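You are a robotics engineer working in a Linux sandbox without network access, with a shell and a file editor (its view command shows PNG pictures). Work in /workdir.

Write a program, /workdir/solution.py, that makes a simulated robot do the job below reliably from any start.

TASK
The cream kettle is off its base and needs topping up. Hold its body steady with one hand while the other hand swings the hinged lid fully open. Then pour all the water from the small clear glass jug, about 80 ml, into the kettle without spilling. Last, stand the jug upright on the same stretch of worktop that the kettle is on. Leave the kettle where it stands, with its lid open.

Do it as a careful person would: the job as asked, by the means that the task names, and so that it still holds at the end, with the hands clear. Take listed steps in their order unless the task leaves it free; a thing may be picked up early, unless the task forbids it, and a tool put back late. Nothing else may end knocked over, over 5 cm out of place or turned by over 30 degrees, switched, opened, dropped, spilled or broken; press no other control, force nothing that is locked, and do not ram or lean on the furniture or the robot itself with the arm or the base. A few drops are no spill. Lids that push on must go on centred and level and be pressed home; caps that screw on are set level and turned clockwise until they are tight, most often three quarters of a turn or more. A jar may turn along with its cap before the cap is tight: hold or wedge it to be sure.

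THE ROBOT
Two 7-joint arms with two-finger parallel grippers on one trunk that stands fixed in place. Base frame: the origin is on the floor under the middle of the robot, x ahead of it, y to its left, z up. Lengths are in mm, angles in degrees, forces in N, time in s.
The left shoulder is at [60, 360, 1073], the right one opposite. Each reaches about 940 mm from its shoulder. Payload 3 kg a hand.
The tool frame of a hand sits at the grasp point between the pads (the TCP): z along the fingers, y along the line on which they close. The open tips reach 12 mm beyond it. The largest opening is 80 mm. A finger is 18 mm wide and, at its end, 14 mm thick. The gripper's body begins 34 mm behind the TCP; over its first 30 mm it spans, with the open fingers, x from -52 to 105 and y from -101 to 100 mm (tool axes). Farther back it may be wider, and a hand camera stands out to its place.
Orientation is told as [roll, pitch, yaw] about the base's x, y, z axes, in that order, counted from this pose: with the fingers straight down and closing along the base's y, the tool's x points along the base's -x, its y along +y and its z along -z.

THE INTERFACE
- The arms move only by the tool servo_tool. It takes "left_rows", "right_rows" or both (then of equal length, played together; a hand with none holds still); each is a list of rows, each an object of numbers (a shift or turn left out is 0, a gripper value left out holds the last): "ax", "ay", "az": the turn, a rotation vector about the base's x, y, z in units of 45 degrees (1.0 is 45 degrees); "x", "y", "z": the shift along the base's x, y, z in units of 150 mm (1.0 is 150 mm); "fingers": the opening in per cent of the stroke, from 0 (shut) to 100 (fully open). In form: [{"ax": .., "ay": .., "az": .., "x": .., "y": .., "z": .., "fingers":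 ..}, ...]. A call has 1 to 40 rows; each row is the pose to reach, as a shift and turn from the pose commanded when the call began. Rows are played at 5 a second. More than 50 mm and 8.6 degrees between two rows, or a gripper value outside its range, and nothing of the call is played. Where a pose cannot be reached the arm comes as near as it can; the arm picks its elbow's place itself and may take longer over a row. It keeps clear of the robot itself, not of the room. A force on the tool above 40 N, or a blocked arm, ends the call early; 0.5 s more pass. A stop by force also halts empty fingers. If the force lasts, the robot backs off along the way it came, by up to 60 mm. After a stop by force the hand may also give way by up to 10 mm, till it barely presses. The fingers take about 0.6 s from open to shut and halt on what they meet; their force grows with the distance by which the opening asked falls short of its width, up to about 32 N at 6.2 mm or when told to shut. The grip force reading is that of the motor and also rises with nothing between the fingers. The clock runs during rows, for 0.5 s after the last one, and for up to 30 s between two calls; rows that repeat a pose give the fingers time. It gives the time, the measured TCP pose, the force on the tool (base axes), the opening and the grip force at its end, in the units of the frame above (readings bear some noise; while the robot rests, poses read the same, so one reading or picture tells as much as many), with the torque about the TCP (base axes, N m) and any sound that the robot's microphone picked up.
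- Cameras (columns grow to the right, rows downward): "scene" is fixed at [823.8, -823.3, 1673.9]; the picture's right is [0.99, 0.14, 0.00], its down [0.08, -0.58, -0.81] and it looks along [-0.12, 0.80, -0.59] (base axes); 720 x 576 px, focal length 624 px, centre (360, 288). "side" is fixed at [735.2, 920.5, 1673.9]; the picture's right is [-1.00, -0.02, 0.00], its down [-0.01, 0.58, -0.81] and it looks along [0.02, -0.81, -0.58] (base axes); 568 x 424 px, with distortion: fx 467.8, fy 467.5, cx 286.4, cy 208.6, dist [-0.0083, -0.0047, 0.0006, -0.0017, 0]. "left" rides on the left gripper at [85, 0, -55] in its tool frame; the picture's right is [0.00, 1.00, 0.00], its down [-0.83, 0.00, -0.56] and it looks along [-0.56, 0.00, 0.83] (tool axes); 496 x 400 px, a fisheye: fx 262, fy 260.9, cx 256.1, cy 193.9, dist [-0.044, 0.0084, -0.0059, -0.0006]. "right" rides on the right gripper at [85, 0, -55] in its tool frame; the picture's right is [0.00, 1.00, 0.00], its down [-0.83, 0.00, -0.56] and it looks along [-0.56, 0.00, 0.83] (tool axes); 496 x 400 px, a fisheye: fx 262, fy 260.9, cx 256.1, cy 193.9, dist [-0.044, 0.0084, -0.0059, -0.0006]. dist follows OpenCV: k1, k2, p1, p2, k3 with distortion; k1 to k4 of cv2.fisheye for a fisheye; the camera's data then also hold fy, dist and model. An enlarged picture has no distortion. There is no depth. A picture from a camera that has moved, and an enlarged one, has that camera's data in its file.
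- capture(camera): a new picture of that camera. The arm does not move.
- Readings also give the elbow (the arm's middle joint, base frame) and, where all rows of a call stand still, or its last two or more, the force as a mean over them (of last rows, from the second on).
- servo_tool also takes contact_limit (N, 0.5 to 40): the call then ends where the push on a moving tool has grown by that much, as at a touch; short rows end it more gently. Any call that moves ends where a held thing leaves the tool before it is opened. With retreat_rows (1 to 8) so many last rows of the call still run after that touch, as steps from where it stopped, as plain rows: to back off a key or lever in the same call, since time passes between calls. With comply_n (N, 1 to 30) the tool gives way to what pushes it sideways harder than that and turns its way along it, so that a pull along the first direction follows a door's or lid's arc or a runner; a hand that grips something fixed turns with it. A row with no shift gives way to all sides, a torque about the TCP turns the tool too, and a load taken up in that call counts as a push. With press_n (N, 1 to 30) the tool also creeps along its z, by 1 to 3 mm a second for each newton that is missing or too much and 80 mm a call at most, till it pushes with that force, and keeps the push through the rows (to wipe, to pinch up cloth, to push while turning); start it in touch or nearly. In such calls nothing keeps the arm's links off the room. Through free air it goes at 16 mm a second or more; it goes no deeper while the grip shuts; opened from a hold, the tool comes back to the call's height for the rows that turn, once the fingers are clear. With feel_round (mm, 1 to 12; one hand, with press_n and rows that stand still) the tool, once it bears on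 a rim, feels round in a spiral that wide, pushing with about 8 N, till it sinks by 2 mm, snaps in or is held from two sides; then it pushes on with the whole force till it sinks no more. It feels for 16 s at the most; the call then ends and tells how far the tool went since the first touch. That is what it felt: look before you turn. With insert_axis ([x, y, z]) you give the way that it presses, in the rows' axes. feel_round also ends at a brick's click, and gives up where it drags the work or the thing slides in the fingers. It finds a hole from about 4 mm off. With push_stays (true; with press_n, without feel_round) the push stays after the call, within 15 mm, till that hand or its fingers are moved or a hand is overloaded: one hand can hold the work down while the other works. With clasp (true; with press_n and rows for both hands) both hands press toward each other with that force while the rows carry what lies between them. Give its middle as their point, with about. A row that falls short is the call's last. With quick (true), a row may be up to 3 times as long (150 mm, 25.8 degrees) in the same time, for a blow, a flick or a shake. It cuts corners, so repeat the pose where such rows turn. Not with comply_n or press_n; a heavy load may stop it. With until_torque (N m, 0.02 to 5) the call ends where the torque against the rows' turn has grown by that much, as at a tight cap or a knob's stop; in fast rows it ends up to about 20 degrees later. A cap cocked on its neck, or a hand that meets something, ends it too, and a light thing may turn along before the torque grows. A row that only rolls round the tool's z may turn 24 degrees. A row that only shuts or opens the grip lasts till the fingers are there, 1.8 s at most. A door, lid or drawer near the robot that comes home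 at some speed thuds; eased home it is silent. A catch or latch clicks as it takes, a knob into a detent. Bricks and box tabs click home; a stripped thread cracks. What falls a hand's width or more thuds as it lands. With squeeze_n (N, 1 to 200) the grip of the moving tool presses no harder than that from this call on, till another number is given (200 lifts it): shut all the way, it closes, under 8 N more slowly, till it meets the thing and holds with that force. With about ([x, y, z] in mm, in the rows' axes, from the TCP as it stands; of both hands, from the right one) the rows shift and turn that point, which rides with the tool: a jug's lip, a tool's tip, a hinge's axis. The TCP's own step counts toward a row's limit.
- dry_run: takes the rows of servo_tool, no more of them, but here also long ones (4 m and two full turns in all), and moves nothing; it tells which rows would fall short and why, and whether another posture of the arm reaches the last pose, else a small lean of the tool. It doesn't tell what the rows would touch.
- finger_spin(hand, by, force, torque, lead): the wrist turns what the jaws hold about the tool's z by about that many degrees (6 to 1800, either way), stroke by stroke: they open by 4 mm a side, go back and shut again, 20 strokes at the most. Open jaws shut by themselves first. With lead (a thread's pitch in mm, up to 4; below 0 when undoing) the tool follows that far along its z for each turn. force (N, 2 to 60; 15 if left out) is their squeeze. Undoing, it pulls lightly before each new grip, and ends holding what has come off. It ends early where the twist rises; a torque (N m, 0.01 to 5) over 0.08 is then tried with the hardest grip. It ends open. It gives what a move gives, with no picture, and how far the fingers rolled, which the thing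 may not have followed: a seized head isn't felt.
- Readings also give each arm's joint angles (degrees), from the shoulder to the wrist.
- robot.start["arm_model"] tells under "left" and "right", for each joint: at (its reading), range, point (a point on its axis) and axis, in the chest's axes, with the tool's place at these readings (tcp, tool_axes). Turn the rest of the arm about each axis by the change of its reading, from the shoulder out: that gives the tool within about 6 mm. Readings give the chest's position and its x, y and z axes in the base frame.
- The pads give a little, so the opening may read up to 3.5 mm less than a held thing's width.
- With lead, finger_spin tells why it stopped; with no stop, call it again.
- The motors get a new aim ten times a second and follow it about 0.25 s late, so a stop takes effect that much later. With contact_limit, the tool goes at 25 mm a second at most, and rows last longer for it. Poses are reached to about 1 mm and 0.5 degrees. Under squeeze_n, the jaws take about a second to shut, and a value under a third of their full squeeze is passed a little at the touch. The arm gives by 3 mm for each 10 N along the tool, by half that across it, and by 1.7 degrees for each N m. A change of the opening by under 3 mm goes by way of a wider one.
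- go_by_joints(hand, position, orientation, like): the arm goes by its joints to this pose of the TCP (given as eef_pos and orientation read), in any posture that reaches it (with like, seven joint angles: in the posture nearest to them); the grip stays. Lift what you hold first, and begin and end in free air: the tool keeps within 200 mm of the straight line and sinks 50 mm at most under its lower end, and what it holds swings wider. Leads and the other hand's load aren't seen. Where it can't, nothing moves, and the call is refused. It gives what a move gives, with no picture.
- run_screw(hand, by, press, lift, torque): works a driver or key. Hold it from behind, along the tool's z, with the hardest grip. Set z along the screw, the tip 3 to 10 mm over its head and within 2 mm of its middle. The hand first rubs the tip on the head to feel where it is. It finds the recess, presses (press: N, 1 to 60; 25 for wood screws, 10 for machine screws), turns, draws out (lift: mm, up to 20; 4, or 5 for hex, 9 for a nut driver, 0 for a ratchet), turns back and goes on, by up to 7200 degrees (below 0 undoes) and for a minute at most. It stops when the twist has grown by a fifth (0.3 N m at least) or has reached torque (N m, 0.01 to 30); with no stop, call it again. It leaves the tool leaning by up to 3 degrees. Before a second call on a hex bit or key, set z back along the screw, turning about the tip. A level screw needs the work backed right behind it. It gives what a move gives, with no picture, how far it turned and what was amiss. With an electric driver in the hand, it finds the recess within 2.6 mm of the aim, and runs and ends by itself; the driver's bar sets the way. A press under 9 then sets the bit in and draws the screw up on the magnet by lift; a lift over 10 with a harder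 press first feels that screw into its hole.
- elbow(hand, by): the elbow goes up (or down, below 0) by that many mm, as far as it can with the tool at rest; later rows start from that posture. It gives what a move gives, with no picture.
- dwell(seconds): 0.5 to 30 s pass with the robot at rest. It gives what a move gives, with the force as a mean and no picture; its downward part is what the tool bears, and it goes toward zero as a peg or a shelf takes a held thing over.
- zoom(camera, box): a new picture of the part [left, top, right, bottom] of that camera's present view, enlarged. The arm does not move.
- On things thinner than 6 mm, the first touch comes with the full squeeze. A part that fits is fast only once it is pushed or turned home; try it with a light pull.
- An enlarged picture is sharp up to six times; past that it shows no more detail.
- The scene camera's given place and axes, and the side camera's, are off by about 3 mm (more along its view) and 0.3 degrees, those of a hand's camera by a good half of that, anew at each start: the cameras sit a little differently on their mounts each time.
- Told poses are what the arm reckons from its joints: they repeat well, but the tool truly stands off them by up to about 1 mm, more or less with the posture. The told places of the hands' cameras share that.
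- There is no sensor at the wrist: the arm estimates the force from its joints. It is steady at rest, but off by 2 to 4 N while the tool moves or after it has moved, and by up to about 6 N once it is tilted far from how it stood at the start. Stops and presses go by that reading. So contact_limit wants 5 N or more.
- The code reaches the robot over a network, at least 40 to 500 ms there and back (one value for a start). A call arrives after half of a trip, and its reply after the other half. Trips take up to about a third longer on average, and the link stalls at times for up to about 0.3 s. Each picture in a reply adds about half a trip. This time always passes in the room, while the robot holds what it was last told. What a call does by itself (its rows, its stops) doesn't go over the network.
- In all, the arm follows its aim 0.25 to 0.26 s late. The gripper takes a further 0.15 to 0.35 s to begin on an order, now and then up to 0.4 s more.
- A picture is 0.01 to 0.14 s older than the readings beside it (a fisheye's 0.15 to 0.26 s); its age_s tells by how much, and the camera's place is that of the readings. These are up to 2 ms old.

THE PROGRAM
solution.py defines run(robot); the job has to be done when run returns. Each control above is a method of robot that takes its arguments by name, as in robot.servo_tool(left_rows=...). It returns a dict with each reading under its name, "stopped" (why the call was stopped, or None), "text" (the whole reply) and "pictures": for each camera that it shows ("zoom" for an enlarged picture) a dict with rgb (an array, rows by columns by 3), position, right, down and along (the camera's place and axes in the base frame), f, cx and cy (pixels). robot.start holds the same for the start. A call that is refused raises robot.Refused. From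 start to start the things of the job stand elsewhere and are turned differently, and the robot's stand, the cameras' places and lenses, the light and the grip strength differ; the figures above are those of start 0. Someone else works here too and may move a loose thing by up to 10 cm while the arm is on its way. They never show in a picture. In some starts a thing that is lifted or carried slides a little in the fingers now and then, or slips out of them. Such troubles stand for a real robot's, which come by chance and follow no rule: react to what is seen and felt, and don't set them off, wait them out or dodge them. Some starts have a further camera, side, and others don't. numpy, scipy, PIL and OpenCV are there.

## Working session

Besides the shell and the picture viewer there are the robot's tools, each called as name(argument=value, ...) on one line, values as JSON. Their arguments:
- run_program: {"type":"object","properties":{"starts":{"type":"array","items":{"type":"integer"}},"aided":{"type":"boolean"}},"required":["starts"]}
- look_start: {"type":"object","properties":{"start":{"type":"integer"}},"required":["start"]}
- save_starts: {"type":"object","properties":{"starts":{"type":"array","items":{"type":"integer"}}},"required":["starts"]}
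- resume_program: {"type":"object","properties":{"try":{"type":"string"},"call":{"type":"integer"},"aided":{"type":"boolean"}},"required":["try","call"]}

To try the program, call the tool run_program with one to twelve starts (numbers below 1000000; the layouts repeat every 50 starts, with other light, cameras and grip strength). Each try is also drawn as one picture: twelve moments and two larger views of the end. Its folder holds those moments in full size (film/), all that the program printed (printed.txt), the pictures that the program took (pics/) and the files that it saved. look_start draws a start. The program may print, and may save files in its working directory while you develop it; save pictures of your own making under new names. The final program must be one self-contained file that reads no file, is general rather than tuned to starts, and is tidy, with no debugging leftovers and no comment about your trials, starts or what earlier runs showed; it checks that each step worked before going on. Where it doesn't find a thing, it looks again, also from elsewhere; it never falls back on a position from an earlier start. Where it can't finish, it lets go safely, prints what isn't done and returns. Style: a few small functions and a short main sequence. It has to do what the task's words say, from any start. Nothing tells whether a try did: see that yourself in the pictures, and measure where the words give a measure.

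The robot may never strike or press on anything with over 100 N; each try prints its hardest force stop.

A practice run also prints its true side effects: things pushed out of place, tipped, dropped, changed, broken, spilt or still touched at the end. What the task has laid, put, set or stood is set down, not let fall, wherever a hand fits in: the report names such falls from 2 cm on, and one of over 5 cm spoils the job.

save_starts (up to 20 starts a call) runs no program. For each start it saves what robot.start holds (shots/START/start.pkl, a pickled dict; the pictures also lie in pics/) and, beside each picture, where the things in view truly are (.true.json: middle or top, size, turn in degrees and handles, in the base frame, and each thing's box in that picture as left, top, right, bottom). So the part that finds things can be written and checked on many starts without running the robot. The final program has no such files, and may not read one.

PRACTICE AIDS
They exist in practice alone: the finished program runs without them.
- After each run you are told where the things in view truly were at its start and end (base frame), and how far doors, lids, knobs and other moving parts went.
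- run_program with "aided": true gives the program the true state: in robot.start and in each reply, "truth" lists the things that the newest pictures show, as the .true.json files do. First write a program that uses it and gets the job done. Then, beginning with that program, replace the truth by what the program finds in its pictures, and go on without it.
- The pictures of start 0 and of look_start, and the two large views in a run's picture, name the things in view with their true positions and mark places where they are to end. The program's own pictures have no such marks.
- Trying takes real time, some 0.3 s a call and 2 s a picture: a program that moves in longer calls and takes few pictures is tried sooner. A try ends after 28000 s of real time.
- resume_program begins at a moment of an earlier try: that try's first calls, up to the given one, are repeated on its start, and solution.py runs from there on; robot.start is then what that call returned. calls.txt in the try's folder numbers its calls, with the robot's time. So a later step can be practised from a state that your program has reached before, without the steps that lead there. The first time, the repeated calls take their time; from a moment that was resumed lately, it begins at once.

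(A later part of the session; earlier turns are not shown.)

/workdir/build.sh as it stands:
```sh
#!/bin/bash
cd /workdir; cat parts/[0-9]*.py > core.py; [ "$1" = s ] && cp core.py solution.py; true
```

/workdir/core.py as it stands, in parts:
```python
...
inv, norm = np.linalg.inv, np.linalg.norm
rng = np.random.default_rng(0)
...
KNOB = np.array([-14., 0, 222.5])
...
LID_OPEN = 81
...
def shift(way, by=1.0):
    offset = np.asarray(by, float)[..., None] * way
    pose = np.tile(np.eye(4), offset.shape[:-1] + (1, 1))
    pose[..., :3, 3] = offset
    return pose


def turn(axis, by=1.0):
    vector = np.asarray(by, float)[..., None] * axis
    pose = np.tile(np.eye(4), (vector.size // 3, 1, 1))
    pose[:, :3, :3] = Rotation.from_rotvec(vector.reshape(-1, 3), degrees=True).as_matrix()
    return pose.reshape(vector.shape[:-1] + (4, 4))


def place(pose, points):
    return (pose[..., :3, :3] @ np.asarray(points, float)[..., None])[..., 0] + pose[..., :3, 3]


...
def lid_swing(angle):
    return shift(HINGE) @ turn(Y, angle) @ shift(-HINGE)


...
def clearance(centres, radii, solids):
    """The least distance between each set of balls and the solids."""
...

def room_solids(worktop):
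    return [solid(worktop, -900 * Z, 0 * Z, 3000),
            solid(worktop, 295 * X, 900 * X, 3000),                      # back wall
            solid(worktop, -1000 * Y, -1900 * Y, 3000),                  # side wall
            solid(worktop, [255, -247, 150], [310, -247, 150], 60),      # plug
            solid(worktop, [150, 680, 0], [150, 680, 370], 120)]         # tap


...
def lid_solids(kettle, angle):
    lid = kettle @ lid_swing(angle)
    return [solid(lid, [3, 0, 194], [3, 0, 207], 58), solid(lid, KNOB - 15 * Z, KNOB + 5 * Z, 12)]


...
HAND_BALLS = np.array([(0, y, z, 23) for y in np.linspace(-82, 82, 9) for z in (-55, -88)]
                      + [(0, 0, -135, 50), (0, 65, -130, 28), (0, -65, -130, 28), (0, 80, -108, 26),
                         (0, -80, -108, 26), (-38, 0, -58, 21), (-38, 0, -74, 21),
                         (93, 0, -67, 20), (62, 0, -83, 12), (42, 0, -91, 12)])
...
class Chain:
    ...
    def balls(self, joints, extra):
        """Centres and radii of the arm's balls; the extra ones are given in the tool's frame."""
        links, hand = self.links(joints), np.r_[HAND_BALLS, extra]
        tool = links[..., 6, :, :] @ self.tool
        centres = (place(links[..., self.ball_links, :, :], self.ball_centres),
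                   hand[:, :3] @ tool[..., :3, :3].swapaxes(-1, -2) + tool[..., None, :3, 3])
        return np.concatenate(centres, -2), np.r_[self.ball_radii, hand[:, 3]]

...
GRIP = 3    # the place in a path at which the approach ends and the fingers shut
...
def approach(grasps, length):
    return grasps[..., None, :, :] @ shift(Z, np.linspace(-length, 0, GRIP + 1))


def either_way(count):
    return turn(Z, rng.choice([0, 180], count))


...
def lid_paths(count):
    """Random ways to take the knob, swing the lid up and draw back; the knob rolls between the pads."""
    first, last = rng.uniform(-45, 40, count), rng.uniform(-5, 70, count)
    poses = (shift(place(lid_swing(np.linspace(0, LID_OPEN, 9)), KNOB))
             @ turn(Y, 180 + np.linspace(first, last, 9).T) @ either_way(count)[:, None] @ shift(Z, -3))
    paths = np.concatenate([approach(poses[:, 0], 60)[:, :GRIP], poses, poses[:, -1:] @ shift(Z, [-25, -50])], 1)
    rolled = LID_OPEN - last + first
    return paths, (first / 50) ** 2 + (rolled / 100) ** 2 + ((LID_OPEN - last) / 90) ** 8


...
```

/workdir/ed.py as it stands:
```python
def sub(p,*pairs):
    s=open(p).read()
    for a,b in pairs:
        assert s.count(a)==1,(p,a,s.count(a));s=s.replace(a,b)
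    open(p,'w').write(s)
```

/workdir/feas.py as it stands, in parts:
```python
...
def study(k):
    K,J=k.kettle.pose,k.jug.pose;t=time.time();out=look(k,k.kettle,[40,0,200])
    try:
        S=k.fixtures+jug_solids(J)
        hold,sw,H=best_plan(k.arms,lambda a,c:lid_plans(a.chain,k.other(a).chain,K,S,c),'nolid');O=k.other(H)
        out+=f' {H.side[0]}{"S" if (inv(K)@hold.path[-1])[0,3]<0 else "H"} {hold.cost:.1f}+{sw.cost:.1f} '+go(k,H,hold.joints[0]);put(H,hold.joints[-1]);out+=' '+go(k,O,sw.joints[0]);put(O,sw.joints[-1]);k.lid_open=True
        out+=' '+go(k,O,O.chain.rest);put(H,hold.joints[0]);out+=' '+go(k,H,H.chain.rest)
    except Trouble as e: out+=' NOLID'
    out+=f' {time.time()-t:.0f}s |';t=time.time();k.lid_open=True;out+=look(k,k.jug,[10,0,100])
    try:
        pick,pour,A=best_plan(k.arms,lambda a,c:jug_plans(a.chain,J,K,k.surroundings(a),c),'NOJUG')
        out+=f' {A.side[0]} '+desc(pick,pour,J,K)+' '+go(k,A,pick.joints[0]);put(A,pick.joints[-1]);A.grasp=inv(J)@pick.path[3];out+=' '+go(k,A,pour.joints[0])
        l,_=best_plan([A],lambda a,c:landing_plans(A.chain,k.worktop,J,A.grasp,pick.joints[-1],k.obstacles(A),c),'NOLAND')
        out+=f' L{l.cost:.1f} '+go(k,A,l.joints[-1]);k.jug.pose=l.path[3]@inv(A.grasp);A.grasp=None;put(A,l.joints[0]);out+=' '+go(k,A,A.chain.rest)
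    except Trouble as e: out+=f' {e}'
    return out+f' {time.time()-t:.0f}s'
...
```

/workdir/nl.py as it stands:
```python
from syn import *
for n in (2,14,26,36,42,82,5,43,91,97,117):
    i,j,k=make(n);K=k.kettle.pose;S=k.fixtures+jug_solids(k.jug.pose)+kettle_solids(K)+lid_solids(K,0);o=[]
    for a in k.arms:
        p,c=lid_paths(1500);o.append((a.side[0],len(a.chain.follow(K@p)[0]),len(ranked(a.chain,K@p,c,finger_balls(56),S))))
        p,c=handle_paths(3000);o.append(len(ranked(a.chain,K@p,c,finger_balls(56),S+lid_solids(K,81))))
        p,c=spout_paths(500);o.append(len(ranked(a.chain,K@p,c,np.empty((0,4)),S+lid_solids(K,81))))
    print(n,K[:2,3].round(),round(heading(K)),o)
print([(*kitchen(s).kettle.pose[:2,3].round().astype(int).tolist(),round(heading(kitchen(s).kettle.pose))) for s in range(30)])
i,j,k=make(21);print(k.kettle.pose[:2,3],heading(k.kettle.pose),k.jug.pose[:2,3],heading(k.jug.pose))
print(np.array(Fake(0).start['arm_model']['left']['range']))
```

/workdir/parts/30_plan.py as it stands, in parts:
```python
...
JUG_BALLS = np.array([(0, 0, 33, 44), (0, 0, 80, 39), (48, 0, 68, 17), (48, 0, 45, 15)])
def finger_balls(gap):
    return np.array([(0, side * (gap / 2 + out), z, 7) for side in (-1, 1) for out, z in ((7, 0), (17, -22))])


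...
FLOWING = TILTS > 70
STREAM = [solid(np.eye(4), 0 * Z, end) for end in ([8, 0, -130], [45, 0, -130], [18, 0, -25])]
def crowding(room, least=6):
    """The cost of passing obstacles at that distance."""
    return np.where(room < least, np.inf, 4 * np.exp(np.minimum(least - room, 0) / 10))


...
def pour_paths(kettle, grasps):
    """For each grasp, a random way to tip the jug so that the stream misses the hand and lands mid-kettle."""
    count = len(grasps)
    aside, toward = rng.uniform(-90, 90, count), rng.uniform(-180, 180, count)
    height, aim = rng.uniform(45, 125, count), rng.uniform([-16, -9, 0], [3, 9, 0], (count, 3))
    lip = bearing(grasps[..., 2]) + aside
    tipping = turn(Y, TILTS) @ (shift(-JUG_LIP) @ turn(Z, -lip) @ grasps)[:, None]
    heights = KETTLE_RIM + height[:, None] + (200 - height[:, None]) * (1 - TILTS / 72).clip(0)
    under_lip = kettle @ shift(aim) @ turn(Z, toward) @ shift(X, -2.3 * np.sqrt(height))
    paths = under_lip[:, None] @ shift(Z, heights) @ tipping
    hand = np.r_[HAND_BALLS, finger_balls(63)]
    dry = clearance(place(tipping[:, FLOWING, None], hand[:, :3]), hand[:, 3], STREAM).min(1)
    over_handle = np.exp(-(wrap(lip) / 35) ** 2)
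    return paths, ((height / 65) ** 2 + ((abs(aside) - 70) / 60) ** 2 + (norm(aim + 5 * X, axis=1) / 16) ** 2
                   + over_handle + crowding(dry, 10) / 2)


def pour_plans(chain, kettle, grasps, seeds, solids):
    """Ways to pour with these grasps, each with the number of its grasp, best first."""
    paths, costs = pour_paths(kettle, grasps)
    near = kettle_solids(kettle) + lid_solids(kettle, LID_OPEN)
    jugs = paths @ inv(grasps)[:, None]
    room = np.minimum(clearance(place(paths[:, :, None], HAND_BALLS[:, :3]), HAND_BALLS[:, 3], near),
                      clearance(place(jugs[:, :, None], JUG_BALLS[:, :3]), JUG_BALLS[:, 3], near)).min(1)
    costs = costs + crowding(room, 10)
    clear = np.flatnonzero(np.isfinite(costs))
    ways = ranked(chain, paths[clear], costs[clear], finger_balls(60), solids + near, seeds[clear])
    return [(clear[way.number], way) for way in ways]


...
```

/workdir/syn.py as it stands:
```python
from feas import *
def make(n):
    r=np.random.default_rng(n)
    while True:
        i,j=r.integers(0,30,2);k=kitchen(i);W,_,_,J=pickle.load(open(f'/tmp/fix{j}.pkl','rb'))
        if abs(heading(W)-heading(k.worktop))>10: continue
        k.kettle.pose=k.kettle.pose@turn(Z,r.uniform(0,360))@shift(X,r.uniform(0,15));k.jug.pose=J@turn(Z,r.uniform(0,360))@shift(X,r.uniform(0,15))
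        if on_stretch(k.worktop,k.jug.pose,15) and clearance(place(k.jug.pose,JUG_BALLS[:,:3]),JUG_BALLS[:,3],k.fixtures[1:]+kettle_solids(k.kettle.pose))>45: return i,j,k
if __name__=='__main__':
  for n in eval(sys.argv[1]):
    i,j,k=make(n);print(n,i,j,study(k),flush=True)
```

```bash
cd /workdir && cp -r parts parts_033 && python - <<'E'
from ed import sub
sub('parts/30_plan.py',('''    first, last = rng.uniform(-45, 40, count), rng.uniform(-5, 70, count)
    poses = (shift(place(lid_swing(np.linspace(0, LID_OPEN, 9)), KNOB))
             @ turn(Y, 180 + np.linspace(first, last, 9).T) @ either_way(count)[:, None] @ shift(Z, -3))
    paths = np.concatenate([approach(poses[:, 0], 60)[:, :GRIP], poses, poses[:, -1:] @ shift(Z, [-25, -50])], 1)
    rolled = LID_OPEN - last + first
    return paths, (first / 50) ** 2 + (rolled / 100) ** 2 + ((LID_OPEN - last) / 90) ** 8
''','''    around = rng.uniform(-110, 110, count) * rng.choice([0, 1], count)
    first, last = rng.uniform(-55, 40, count), rng.uniform(-86, -10, count)
    on_lid = (shift(KNOB) @ turn(Z, around[:, None]) @ turn(Y, 180 + np.linspace(first, last, 9).T)
              @ either_way(count)[:, None] @ shift(Z, -3))
    poses = lid_swing(np.linspace(0, LID_OPEN, 9)) @ on_lid
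    paths = np.concatenate([approach(poses[:, 0], 60)[:, :GRIP], poses, poses[:, -1:] @ shift(Z, [-25, -50])], 1)
    room = sweep(on_lid, HAND_BALLS, lid_solids(np.eye(4), 0)[:1])
    return paths, ((around / 70) ** 2 + (first / 50) ** 2 + ((last - first) / 100) ** 2 + (last / 90) ** 8
                   + np.where(room < 4 * (around != 0), np.inf, 0))
'''),('''def room_solids(worktop):''','''def sweep(paths, balls, solids):
    """The least distance to the solids of balls that ride along each path."""
    return clearance(place(paths[:, :, None], balls[:, :3]), balls[:, 3], solids).min(1)


def room_solids(worktop):'''))
E
./build.sh; export OMP_NUM_THREADS=1; python nl.py; python - <<'E'
from core import *
for flip in (0,180):
  for ar in (0,30,60,90):
    print(flip,ar,[ (a,round(float(sweep((shift(KNOB)@turn(Z,ar)@turn(Y,180+a)@turn(Z,flip)@shift(Z,-3))[None,None],HAND_BALLS,lid_solids(np.eye(4),0)[:1])[0]))) for a in range(-86,-20,8)])
E
```

```text
2 [723. -40.] 33 [('l', 35, 21), 114, 304, ('r', 0, 0), 0, 269]
14 [660.  42.] -4 [('l', 14, 4), 3, 445, ('r', 14, 7), 8, 388]
26 [714. -46.] 10 [('l', 9, 4), 2, 345, ('r', 0, 0), 0, 393]
36 [696. -61.] 35 [('l', 55, 36), 131, 321, ('r', 0, 0), 0, 274]
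42 [650. -64.] 21 [('l', 47, 31), 61, 315, ('r', 3, 0), 0, 271]
82 [718. -46.] 6 [('l', 8, 2), 1, 371, ('r', 3, 0), 0, 418]
5 [633. -18.] 24 [('l', 86, 57), 177, 293, ('r', 1, 0), 0, 287]
43 [719. -44.] 20 [('l', 20, 9), 23, 313, ('r', 0, 0), 0, 281]
91 [ 704. -180.] 46 [('l', 29, 18), 123, 0, ('r', 31, 10), 10, 374]
97 [656.  45.] 22 [('l', 73, 45), 113, 291, ('r', 0, 0), 0, 364]
117 [649.  42.] -20 [('l', 4, 0), 1, 282, ('r', 49, 31), 114, 304]
[(689, 92, -86), (549, -162, -45), (577, -8, 35), (617, -105, 84), (649, 42, -134), (573, -142, -47), (555, -145, 89), (695, -189, 105), (573, -177, -44), (583, -141, 30), (631, -229, -9), (593, -76, -52), (637, -118, 124), (686, -69, -157), (593, -209, -72), (641, -67, 47), (636, -198, -99), (637, 31, 161), (685, 5, -153), (548, 301, -101), (659, 129, -119), (634, -242, 157), (620, -24, -132), (565, -175, -9), (586, -12, 58), (713, -47, -75), (622, -143, -159), (638, -30, -84), (654, -241, 75), (639, -196, 5)]
[ 624.38896713 -128.12122852] 82.54631246815762 [706.17506125  70.46230027] 41.02099853856731
[[-164.  164.]
 [ -99.   99.]
 [-164.  164.]
 [   6.  174.]
 [-164.  164.]
 [ -33.  179.]
 [-209.  119.]]
0 0 [(-86, 3), (-78, 9), (-70, 15), (-62, 21), (-54, 27), (-46, 33), (-38, 38), (-30, 43), (-22, 46)]
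0 30 [(-86, 2), (-78, 8), (-70, 14), (-62, 21), (-54, 27), (-46, 33), (-38, 38), (-30, 43), (-22, 46)]
0 60 [(-86, -2), (-78, 6), (-70, 13), (-62, 20), (-54, 27), (-46, 33), (-38, 38), (-30, 43), (-22, 46)]
0 90 [(-86, -3), (-78, 5), (-70, 12), (-62, 20), (-54, 27), (-46, 33), (-38, 38), (-30, 43), (-22, 46)]
180 0 [(-86, 2), (-78, 6), (-70, 8), (-62, 11), (-54, 16), (-46, 21), (-38, 27), (-30, 33), (-22, 39)]
180 30 [(-86, 0), (-78, 4), (-70, 6), (-62, 10), (-54, 14), (-46, 20), (-38, 26), (-30, 32), (-22, 39)]
180 60 [(-86, -5), (-78, -2), (-70, 1), (-62, 5), (-54, 10), (-46, 17), (-38, 24), (-30, 31), (-22, 38)]
180 90 [(-86, -12), (-78, -9), (-70, -7), (-62, -2), (-54, 5), (-46, 13), (-38, 21), (-30, 29), (-22, 37)]
```

```bash
cd /workdir && python - <<'E'
from ed import sub
sub('parts/30_plan.py',('''    return paths, ((around / 70) ** 2 + (first / 50) ** 2 + ((last - first) / 100) ** 2 + (last / 90) ** 8
                   + np.where(room < 4 * (around != 0), np.inf, 0))
''','''    return paths, abs(around) / 40 + (first / 50) ** 2 + ((last - first) / 100) ** 2 + crowding(room, 3) / 4
'''),('rng.uniform(-55, 40, count)','rng.uniform(-65, 40, count)'),
('''    dry = clearance(place(tipping[:, FLOWING, None], hand[:, :3]), hand[:, 3], STREAM).min(1)
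''','''    dry = sweep(tipping[:, FLOWING], np.r_[HAND_BALLS, finger_balls(63)], STREAM)
'''),('''    hand = np.r_[HAND_BALLS, finger_balls(63)]
''',''),
('''    jugs = paths @ inv(grasps)[:, None]
    room = np.minimum(clearance(place(paths[:, :, None], HAND_BALLS[:, :3]), HAND_BALLS[:, 3], near),
                      clearance(place(jugs[:, :, None], JUG_BALLS[:, :3]), JUG_BALLS[:, 3], near)).min(1)
''','''    room = np.minimum(sweep(paths, HAND_BALLS, near), sweep(paths @ inv(grasps)[:, None], JUG_BALLS, near))
'''))
E
./build.sh; export OMP_NUM_THREADS=1
sed -i "s/{hold.cost:.1f}+{sw.cost:.1f} '+go/{hold.cost:.1f}+{sw.cost:.1f} ar{abs(abs(bearing((inv(K)@sw.path[3])[:3,1]))-90):.0f} '+go/" feas.py
(python syn.py '(2,14,26,36,42,82)' > /tmp/a.txt &  python syn.py '(5,43,91,97,117)' > /tmp/b.txt; wait; cat /tmp/a.txt /tmp/b.txt)
```

```text
2 25 7  Vr 2 dq126 - - NOLID 10s | Vl 1 dq66 - - r 2.0+5.0 a53 az168 cam- h69 to-75 dq69 4:1.0 4:1.0 L0.7 4:1.0 4:1.0 20s
14 4 24  Vl 2 dq117 - - rH 4.8+5.3 ar56 - - - 4:1.0 10s | Vl 8 dq108 - - l 2.1+5.9 a49 az-166 cam- h86 to-74 dq43 - 4:1.1 L0.8 4:1.0 - 11s
26 25 14  Vr 1 dq124 - - NOLID 9s | Vl 1 dq75 - - r 1.7+6.1 a14 az33 cam+ h113 to-82 dq29 - - L1.1 - - 8s
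36 13 15  Vl 1 dq132 - - NOLID 9s | Vl 2 dq55 - - l 0.7+6.7 a21 az-16 cam+ h117 to60 dq58 - 4:1.1 L0.7 4:1.0 - 10s
42 15 11  Vr 2 dq112 - - NOLID 11s | Vl 1 dq132 - - r 2.7+5.8 a41 az-133 cam+ h101 to-82 dq42 4:1.0 4:1.0 L0.9 4:1.0 4:1.0 20s
82 25 28  Vr 2 dq130 - - NOLID 7s | Vl 1 dq118 - - l 0.7+5.6 a42 az5 cam- h85 to58 dq54 - 4:1.1 L0.7 4:1.1 - 8s
5 22 7  Vl 3 dq94 - - NOLID 12s | Vl 0 dq48 - - r 2.2+5.6 a46 az-139 cam- h82 to73 dq47 4:1.0 4:1.1 L0.7 4:1.1 4:1.0 21s
43 25 22  Vr 0 dq122 - - NOLID 9s | Vl 5 dq106 - - l 3.7+6.4 a14 az-59 cam+ h78 to61 dq36 - 4:1.3 L1.0 4:1.3 - 11s
91 7 5  Vr 5 dq110 - - lH 2.7+4.9 ar38 - - 4:1.0 - 9s | Vl 0 dq96 - - r 2.4+6.0 a43 az-139 cam+ h101 to-92 dq36 4:1.0 4:1.0 L0.6 4:1.0 4:1.0 19s
97 4 20  Vl 4 dq120 - - NOLID 11s | Vl 2 dq74 - - l 0.8+5.6 a47 az8 cam- h70 to65 dq71 - 4:1.1 L0.9 4:1.1 - 7s
117 4 25  Vl 3 dq130 - - lH 6.2+4.9 ar45 - - - - 11s | Vl 2 dq39 - - l 2.4+5.4 a42 az150 cam- h98 to-86 dq33 - 4:1.0 L0.5 4:1.0 - 15s
```

```bash
cd /workdir && export OMP_NUM_THREADS=1; (python feas.py 'range(15)' > /tmp/a.txt &  python feas.py 'range(15,30)' > /tmp/b.txt; wait; cat /tmp/a.txt /tmp/b.txt)
```

```text
0  Vl 1 dq113 - - rH 2.0+4.1 ar31 - - - - 6s | Vl 3 dq89 - - l 3.4+6.1 a38 az169 cam- h114 to-54 dq31 - - L1.1 - - 5s
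1  Vr 4 dq72 - - lS 3.7+4.1 ar0 - - - - 6s | Vl 1 dq100 - - l 1.6+5.8 a52 az-177 cam- h110 to-82 dq46 - - L0.3 - - 9s
2  Vl 4 dq109 - - lH 2.3+4.3 ar0 - - - - 5s | Vl 1 dq83 - - l 1.5+5.3 a14 az30 cam+ h93 to62 dq53 - 4:1.2 L0.8 4:1.2 - 13s
3  Vr 4 dq102 - - lH 2.0+3.5 ar0 - - - - 5s | Vl 2 dq73 - - r 2.0+6.3 a50 az145 cam- h87 to-90 dq58 4:1.0 4:1.1 L0.6 4:1.1 4:1.0 12s
4  Vr 6 dq86 - - rH 2.3+2.9 ar0 - - - - 5s | Vl 2 dq28 - - r 1.7+8.8 a32 az-35 cam+ h113 to98 dq54 4:1.0 - L1.3 - 4:1.0 9s
5  Vr 2 dq76 - - lS 3.7+4.1 ar3 - - - - 5s | Vl 3 dq83 - - r 1.4+5.5 a13 az-11 cam+ h104 to-76 dq29 4:1.0 - L1.0 - 4:1.0 9s
6  Vr 7 dq115 - - lH 2.0+3.0 ar0 - - - - 6s | Vl 3 dq81 - - r 1.6+7.4 a10 az23 cam+ h110 to-75 dq68 4:1.0 4:1.0 L1.2 4:1.0 4:1.0 14s
7  Vr 7 dq109 - - lH 2.2+3.0 ar0 - - - - 4s | Vl 2 dq50 - - r 4.3+10.3 a33 az-130 cam- h123 to10 dq55 - 4:1.1 L1.5 4:1.1 4:1.0 23s
8  Vr 1 dq64 - - lS 3.7+4.2 ar0 - - - - 8s | Vl 3 dq93 - - l 1.5+6.5 a54 az162 cam- h107 to-72 dq46 - - L0.4 - - 11s
9  Vr 1 dq110 - - lH 2.3+3.6 ar0 - - - - 7s | Vl 3 dq37 - - r 4.7+4.4 a37 az161 cam- h55 to-81 dq99 - - L1.5 - 4:1.0 14s
10  Vr 4 dq80 - - lS 3.5+5.0 ar0 - - - - 5s | Vl 3 dq94 - - r 1.0+5.7 a48 az-26 cam- h112 to-65 dq39 4:1.0 4:1.0 L0.7 4:1.0 4:1.0 19s
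11  Vr 5 dq65 - - lS 3.3+3.8 ar0 - - - - 8s | Vl 0 dq103 - - l 1.6+5.7 a54 az162 cam- h81 to82 dq31 - 4:1.1 L0.4 4:1.1 - 14s
12  Vr 3 dq100 - - lH 2.2+2.8 ar0 - - - - 8s | Vl 5 dq98 - - l 2.3+7.3 a8 az23 cam+ h121 to-83 dq49 - 4:1.2 L1.5 4:1.2 - 12s
13  Vr 3 dq101 - - lH 2.3+3.2 ar0 4:1.0 - - 4:1.0 13s | Vl 2 dq88 - - l 2.4+8.1 a8 az-39 cam+ h124 to37 dq39 - - L1.3 - - 9s
14  Vr 7 dq54 - - lS 3.1+4.1 ar0 - - - - 8s | Vl 3 dq51 - - r 2.9+4.5 a11 az-51 cam+ h70 to-43 dq35 - - L1.2 - - 10s
15  Vr 3 dq108 - - lH 2.2+4.7 ar0 - - - - 10s | Vl 1 dq91 - - l 2.5+5.9 a15 az53 cam+ h86 to43 dq51 - 4:1.1 L1.0 4:1.2 - 10s
16  Vr 4 dq109 - - rH 1.9+5.7 ar57 - - 4:1.0 - 13s | Vl 1 dq117 - - l 2.0+6.9 a6 az-26 cam+ h122 to-74 dq53 - - L1.3 - - 9s
17  Vl 3 dq101 - - rH 2.2+3.1 ar0 4:1.0 - - 4:1.0 9s | Vl 0 dq63 - - l 1.6+8.2 a48 az-139 cam+ h106 to87 dq69 - 4:1.0 L0.4 4:1.0 - 9s
18  Vr 7 dq114 - - rH 2.5+3.0 ar0 - - - - 4s | Vl 2 dq67 - - r 1.5+9.2 a25 az-25 cam+ h121 to-84 dq79 4:1.0 4:1.0 L1.3 4:1.0 4:1.0 16s
19  Vl 3 dq89 - - rH 2.3+2.6 ar0 - - - - 4s | Vl 1 dq51 - - l 1.5+7.4 a32 az37 cam+ h67 to-69 dq81 - 4:1.0 L0.9 - - 5s
20  Vl 4 dq75 - - rH 2.2+3.0 ar0 - - - - 5s | Vl 3 dq102 - - l 2.3+6.1 a12 az-41 cam+ h104 to-47 dq60 - - L1.3 - - 4s
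21  Vr 1 dq87 - - lH 2.4+2.8 ar0 4:1.0 - - 4:1.0 8s | Vl 2 dq56 - - r 2.0+6.8 a32 az49 cam- h122 to-56 dq75 - - L1.8 - - 6s
22  Vr 0 dq75 - - rH 2.2+3.1 ar0 - - - - 6s | Vl 1 dq101 - - l 1.3+5.0 a11 az24 cam+ h72 to-42 dq41 - - L0.9 - - 4s
23  Vr 1 dq88 - - rH 2.5+5.6 ar37 - - - - 8s | Vl 1 dq96 - - r 3.2+5.6 a39 az-130 cam+ h109 to-82 dq52 - 4:1.0 L0.7 4:1.0 4:1.0 20s
24  Vr 3 dq117 - - lH 2.0+4.2 ar0 - - - - 5s | Vl 1 dq116 - - l 5.1+10.9 a33 az158 cam- h113 to-101 dq75 - 4:1.0 L2.4 4:1.0 - 19s
25  Vr 1 dq115 - - lS 2.9+3.8 ar0 - - - - 7s | Vl 1 dq46 - - l 1.3+7.1 a36 az43 cam- h100 to-51 dq60 - 4:1.0 L0.9 4:1.0 - 12s
26  Vr 4 dq113 - - lH 2.6+2.9 ar0 4:1.0 - - 4:1.0 14s | Vl 1 dq82 - - l 1.1+7.9 a14 az-28 cam+ h123 to9 dq76 - - L0.6 - - 5s
27  Vr 3 dq132 - - lH 3.2+3.0 ar0 4:1.0 - - 4:1.0 9s | Vl 2 dq68 - - l 1.2+5.5 a36 az-34 cam- h96 to-61 dq59 - 4:1.0 L1.1 4:1.0 - 14s
28  Vr 0 dq83 - - lH 2.1+3.3 ar0 - - - - 5s | Vl 2 dq100 - - r 1.4+7.9 a41 az33 cam- h113 to-92 dq79 - 4:1.0 L1.0 4:1.0 - 14s
29  Vr 3 dq110 - - lH 5.7+3.9 ar0 - - - - 8s | Vl 0 dq110 - - r 1.2+5.6 a47 az-24 cam- h103 to-72 dq59 4:1.0 4:1.0 L0.9 4:1.0 4:1.0 22s
```

```bash
cd /workdir && ./build.sh s && wc -l solution.py && awk 'length>120' solution.py | wc -l
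```

```text
979 solution.py
0
```

run_program(starts=[250,266,273,279,274,252,265,257])

```text
start 250: the program ran to its end; ended at 188 s after 82 calls; force stops 0; side effects: none; picture: runs/033_start250/film.png
truly, at the start (base frame, mm): kettle middle [692.0, 60.0, 1008.0], turned -87.0 degrees; kettle lid middle [691.0, 88.0, 1109.0], turned to -0.0 degrees (shut 0.0, open 82.0); glass jug middle [756.0, 386.0, 960.0], turned 95.0 degrees; right sink unit worktop top [838.0, 27.0, 910.0], turned -90.0 degrees; kettle switch middle [597.0, 30.0, 932.0], turned to -0.0 degrees (shut 0.0, open 14.0)
truly, at the end (base frame, mm): kettle middle [693.0, 60.0, 1008.0], turned -87.0 degrees; kettle lid middle [695.0, 38.0, 1166.0], turned to 81.8 degrees (shut 0.0, open 82.0); glass jug middle [765.0, 334.0, 960.0], turned 90.0 degrees; right sink unit worktop top [838.0, 27.0, 910.0], turned -90.0 degrees
truly, parts that move: kettle lid turns from 0 (shut) to 82 (open) degrees: -0 at the start, -0 to 81.9 on the way, 81.8 at the end; kettle switch turns from 0 (shut) to 14 (open) degrees: -0 at the start, -0 to -0 on the way, 0 at the end; sink unit cupboard drawer slides from 0 (shut) to 475 (open) mm: 0 at the start, 0 to 0 on the way, 0 at the end; tap spout turns from 0 (shut) to 60 (open) degrees: 0 at the start, 0 to 0 on the way, 0 at the end; tap lever turns from 0 (shut) to 40 (open) degrees: 0 at the start, 0 to 0 on the way, 0 at the end
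Done.

start 266: the program ran to its end; ended at 207 s after 83 calls; force stops 0; side effects: none; picture: runs/033_start266/film.png
truly, at the start (base frame, mm): kettle middle [632.0, -228.0, 1008.0], turned -100.0 degrees; kettle lid middle [637.0, -200.0, 1109.0], turned to -0.0 degrees (shut 0.0, open 82.0); glass jug middle [821.0, 190.0, 960.0], turned -12.0 degrees; right sink unit worktop top [838.0, 27.0, 910.0], turned -90.0 degrees; kettle switch middle [532.0, -235.0, 932.0], turned to -0.0 degrees (shut 0.0, open 14.0)
truly, at the end (base frame, mm): kettle middle [632.0, -228.0, 1008.0], turned -100.0 degrees; kettle lid middle [629.0, -249.0, 1166.0], turned to 81.8 degrees (shut 0.0, open 82.0); glass jug middle [809.0, 199.0, 960.0], turned -21.0 degrees; right sink unit worktop top [838.0, 27.0, 910.0], turned -90.0 degrees
truly, parts that move: kettle lid turns from 0 (shut) to 82 (open) degrees: -0 at the start, -0 to 82 on the way, 81.8 at the end; kettle switch turns from 0 (shut) to 14 (open) degrees: -0 at the start, -0 to -0 on the way, 0 at the end; sink unit cupboard drawer slides from 0 (shut) to 475 (open) mm: 0 at the start, 0 to 0 on the way, 0 at the end
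Done.

start 273: the program ran to its end; ended at 275 s after 115 calls; force stops 0; side effects: none; picture: runs/033_start273/film.png
truly, at the start (base frame, mm): kettle middle [598.0, -177.0, 1008.0], turned -9.0 degrees; kettle lid middle [570.0, -172.0, 1109.0], turned to -0.0 degrees (shut 0.0, open 82.0); glass jug middle [737.0, 46.0, 960.0], turned 79.0 degrees; right sink unit worktop top [788.0, 27.0, 910.0], turned -90.0 degrees
truly, at the end (base frame, mm): kettle middle [598.0, -177.0, 1008.0], turned -9.0 degrees; kettle lid middle [620.0, -180.0, 1166.0], turned to 81.8 degrees (shut 0.0, open 82.0); glass jug middle [727.0, 20.0, 960.0], turned 78.0 degrees; right sink unit worktop top [788.0, 27.0, 910.0], turned -90.0 degrees
truly, parts that move: kettle lid turns from 0 (shut) to 82 (open) degrees: -0 at the start, -0 to 81.9 on the way, 81.8 at the end; kettle switch turns from 0 (shut) to 14 (open) degrees: -0 at the start, -0 to -0 on the way, 0 at the end; sink unit cupboard drawer slides from 0 (shut) to 475 (open) mm: 0 at the start, 0 to 0 on the way, 0 at the end
Setback: the jug slipped as it was lifted.
Done.

start 279: the program ran to its end; ended at 233 s after 92 calls; force stops 0; side effects: none; picture: runs/033_start279/film.png
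truly, at the start (base frame, mm): kettle middle [670.0, -193.0, 1008.0], turned 4.0 degrees; kettle lid middle [642.0, -194.0, 1109.0], turned to -0.0 degrees (shut 0.0, open 82.0); glass jug middle [819.0, 33.0, 960.0], turned 10.0 degrees; right sink unit worktop top [838.0, -22.0, 910.0], turned -90.0 degrees; kettle switch middle [702.0, -287.0, 932.0], turned to -0.0 degrees (shut 0.0, open 14.0)
truly, at the end (base frame, mm): kettle middle [672.0, -193.0, 1008.0], turned 4.0 degrees; kettle lid middle [694.0, -191.0, 1166.0], turned to 81.9 degrees (shut 0.0, open 82.0); glass jug middle [809.0, 40.0, 960.0], turned 15.0 degrees; right sink unit worktop top [838.0, -22.0, 910.0], turned -90.0 degrees
truly, parts that move: kettle lid turns from 0 (shut) to 82 (open) degrees: -0 at the start, -0 to 82 on the way, 81.9 at the end; kettle switch turns from 0 (shut) to 14 (open) degrees: -0 at the start, -0 to -0 on the way, 0 at the end; sink unit cupboard drawer slides from 0 (shut) to 475 (open) mm: 0 at the start, 0 to 0 on the way, 0 at the end
Done.

start 274: the program ran to its end; ended at 221 s after 88 calls; force stops 0; side effects: none; picture: runs/033_start274/film.png
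truly, at the start (base frame, mm): kettle middle [604.0, 18.0, 1008.0], turned 58.0 degrees; kettle lid middle [588.0, -6.0, 1109.0], turned to -0.0 degrees (shut 0.0, open 82.0); glass jug middle [799.0, 170.0, 960.0], turned 177.0 degrees; right sink unit worktop top [788.0, -22.0, 910.0], turned -90.0 degrees
truly, at the end (base frame, mm): kettle middle [604.0, 18.0, 1008.0], turned 58.0 degrees; kettle lid middle [615.0, 37.0, 1166.0], turned to 81.8 degrees (shut 0.0, open 82.0); glass jug middle [756.0, 239.0, 960.0], turned 179.0 degrees; right sink unit worktop top [788.0, -22.0, 910.0], turned -90.0 degrees
truly, parts that move: kettle lid turns from 0 (shut) to 82 (open) degrees: -0 at the start, -0 to 81.9 on the way, 81.8 at the end; kettle switch turns from 0 (shut) to 14 (open) degrees: -0 at the start, -0 to -0 on the way, 0 at the end; sink unit cupboard drawer slides from 0 (shut) to 475 (open) mm: 0 at the start, 0 to 0 on the way, 0 at the end; tap lever turns from 0 (shut) to 40 (open) degrees: 0 at the start, 0 to 0 on the way, 0 at the end; tap spout turns from 0 (shut) to 60 (open) degrees: 0 at the start, 0 to 0 on the way, 0 at the end
Done.

start 252: the program ran to its end; ended at 231 s after 90 calls; force stops 0; side effects: none; picture: runs/033_start252/film.png
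truly, at the start (base frame, mm): kettle middle [606.0, 12.0, 1008.0], turned 35.0 degrees; kettle lid middle [582.0, -4.0, 1109.0], turned to -0.0 degrees (shut 0.0, open 82.0); glass jug middle [632.0, 352.0, 960.0], turned 3.0 degrees; right sink unit worktop top [788.0, 27.0, 910.0], turned -90.0 degrees
truly, at the end (base frame, mm): kettle middle [606.0, 12.0, 1008.0], turned 35.0 degrees; kettle lid middle [623.0, 25.0, 1166.0], turned to 81.8 degrees (shut 0.0, open 82.0); glass jug middle [623.0, 317.0, 960.0], turned 18.0 degrees; right sink unit worktop top [788.0, 27.0, 910.0], turned -90.0 degrees
truly, parts that move: kettle lid turns from 0 (shut) to 82 (open) degrees: -0 at the start, -0 to 81.9 on the way, 81.8 at the end; kettle switch turns from 0 (shut) to 14 (open) degrees: -0 at the start, -0 to -0 on the way, 0 at the end; sink unit cupboard drawer slides from 0 (shut) to 475 (open) mm: 0 at the start, 0 to 0 on the way, 0 at the end
Done.

start 265: the program ran to its end; ended at 211 s after 86 calls; force stops 0; side effects: none; picture: runs/033_start265/film.png
truly, at the start (base frame, mm): kettle middle [661.0, -42.0, 1008.0], turned 47.0 degrees; kettle lid middle [642.0, -62.0, 1109.0], turned to -0.0 degrees (shut 0.0, open 82.0); glass jug middle [678.0, 382.0, 960.0], turned 7.0 degrees; right sink unit worktop top [788.0, 27.0, 910.0], turned -90.0 degrees
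truly, at the end (base frame, mm): kettle middle [661.0, -42.0, 1008.0], turned 47.0 degrees; kettle lid middle [676.0, -25.0, 1166.0], turned to 81.8 degrees (shut 0.0, open 82.0); glass jug middle [659.0, 328.0, 960.0], turned 15.0 degrees; right sink unit worktop top [788.0, 27.0, 910.0], turned -90.0 degrees
truly, parts that move: kettle lid turns from 0 (shut) to 82 (open) degrees: -0 at the start, -0 to 81.9 on the way, 81.8 at the end; kettle switch turns from 0 (shut) to 14 (open) degrees: -0 at the start, -0 to -0 on the way, 0 at the end; sink unit cupboard drawer slides from 0 (shut) to 475 (open) mm: 0 at the start, 0 to 0 on the way, 0 at the end; tap lever turns from 0 (shut) to 40 (open) degrees: 0 at the start, 0 to 0 on the way, 0 at the end; tap spout turns from 0 (shut) to 60 (open) degrees: 0 at the start, 0 to 0 on the way, 0 at the end
Done.

start 257: the program ran to its end; ended at 233 s after 87 calls; force stops 0; side effects: none; picture: runs/033_start257/film.png
truly, at the start (base frame, mm): kettle middle [688.0, -158.0, 1008.0], turned 106.0 degrees; kettle lid middle [695.0, -185.0, 1109.0], turned to -0.0 degrees (shut 0.0, open 82.0); glass jug middle [622.0, 287.0, 960.0], turned -121.0 degrees; right sink unit worktop top [788.0, 78.0, 910.0], turned -90.0 degrees
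truly, at the end (base frame, mm): kettle middle [687.0, -158.0, 1008.0], turned 105.0 degrees; kettle lid middle [681.0, -137.0, 1166.0], turned to 81.8 degrees (shut 0.0, open 82.0); glass jug middle [615.0, 279.0, 960.0], turned -121.0 degrees; right sink unit worktop top [788.0, 78.0, 910.0], turned -90.0 degrees
truly, parts that move: kettle lid turns from 0 (shut) to 82 (open) degrees: -0 at the start, -0 to 81.9 on the way, 81.8 at the end; kettle switch turns from 0 (shut) to 14 (open) degrees: -0 at the start, -0 to -0 on the way, 0 at the end; sink unit cupboard drawer slides from 0 (shut) to 475 (open) mm: 0 at the start, 0 to 0 on the way, 0 at the end
Done.
```

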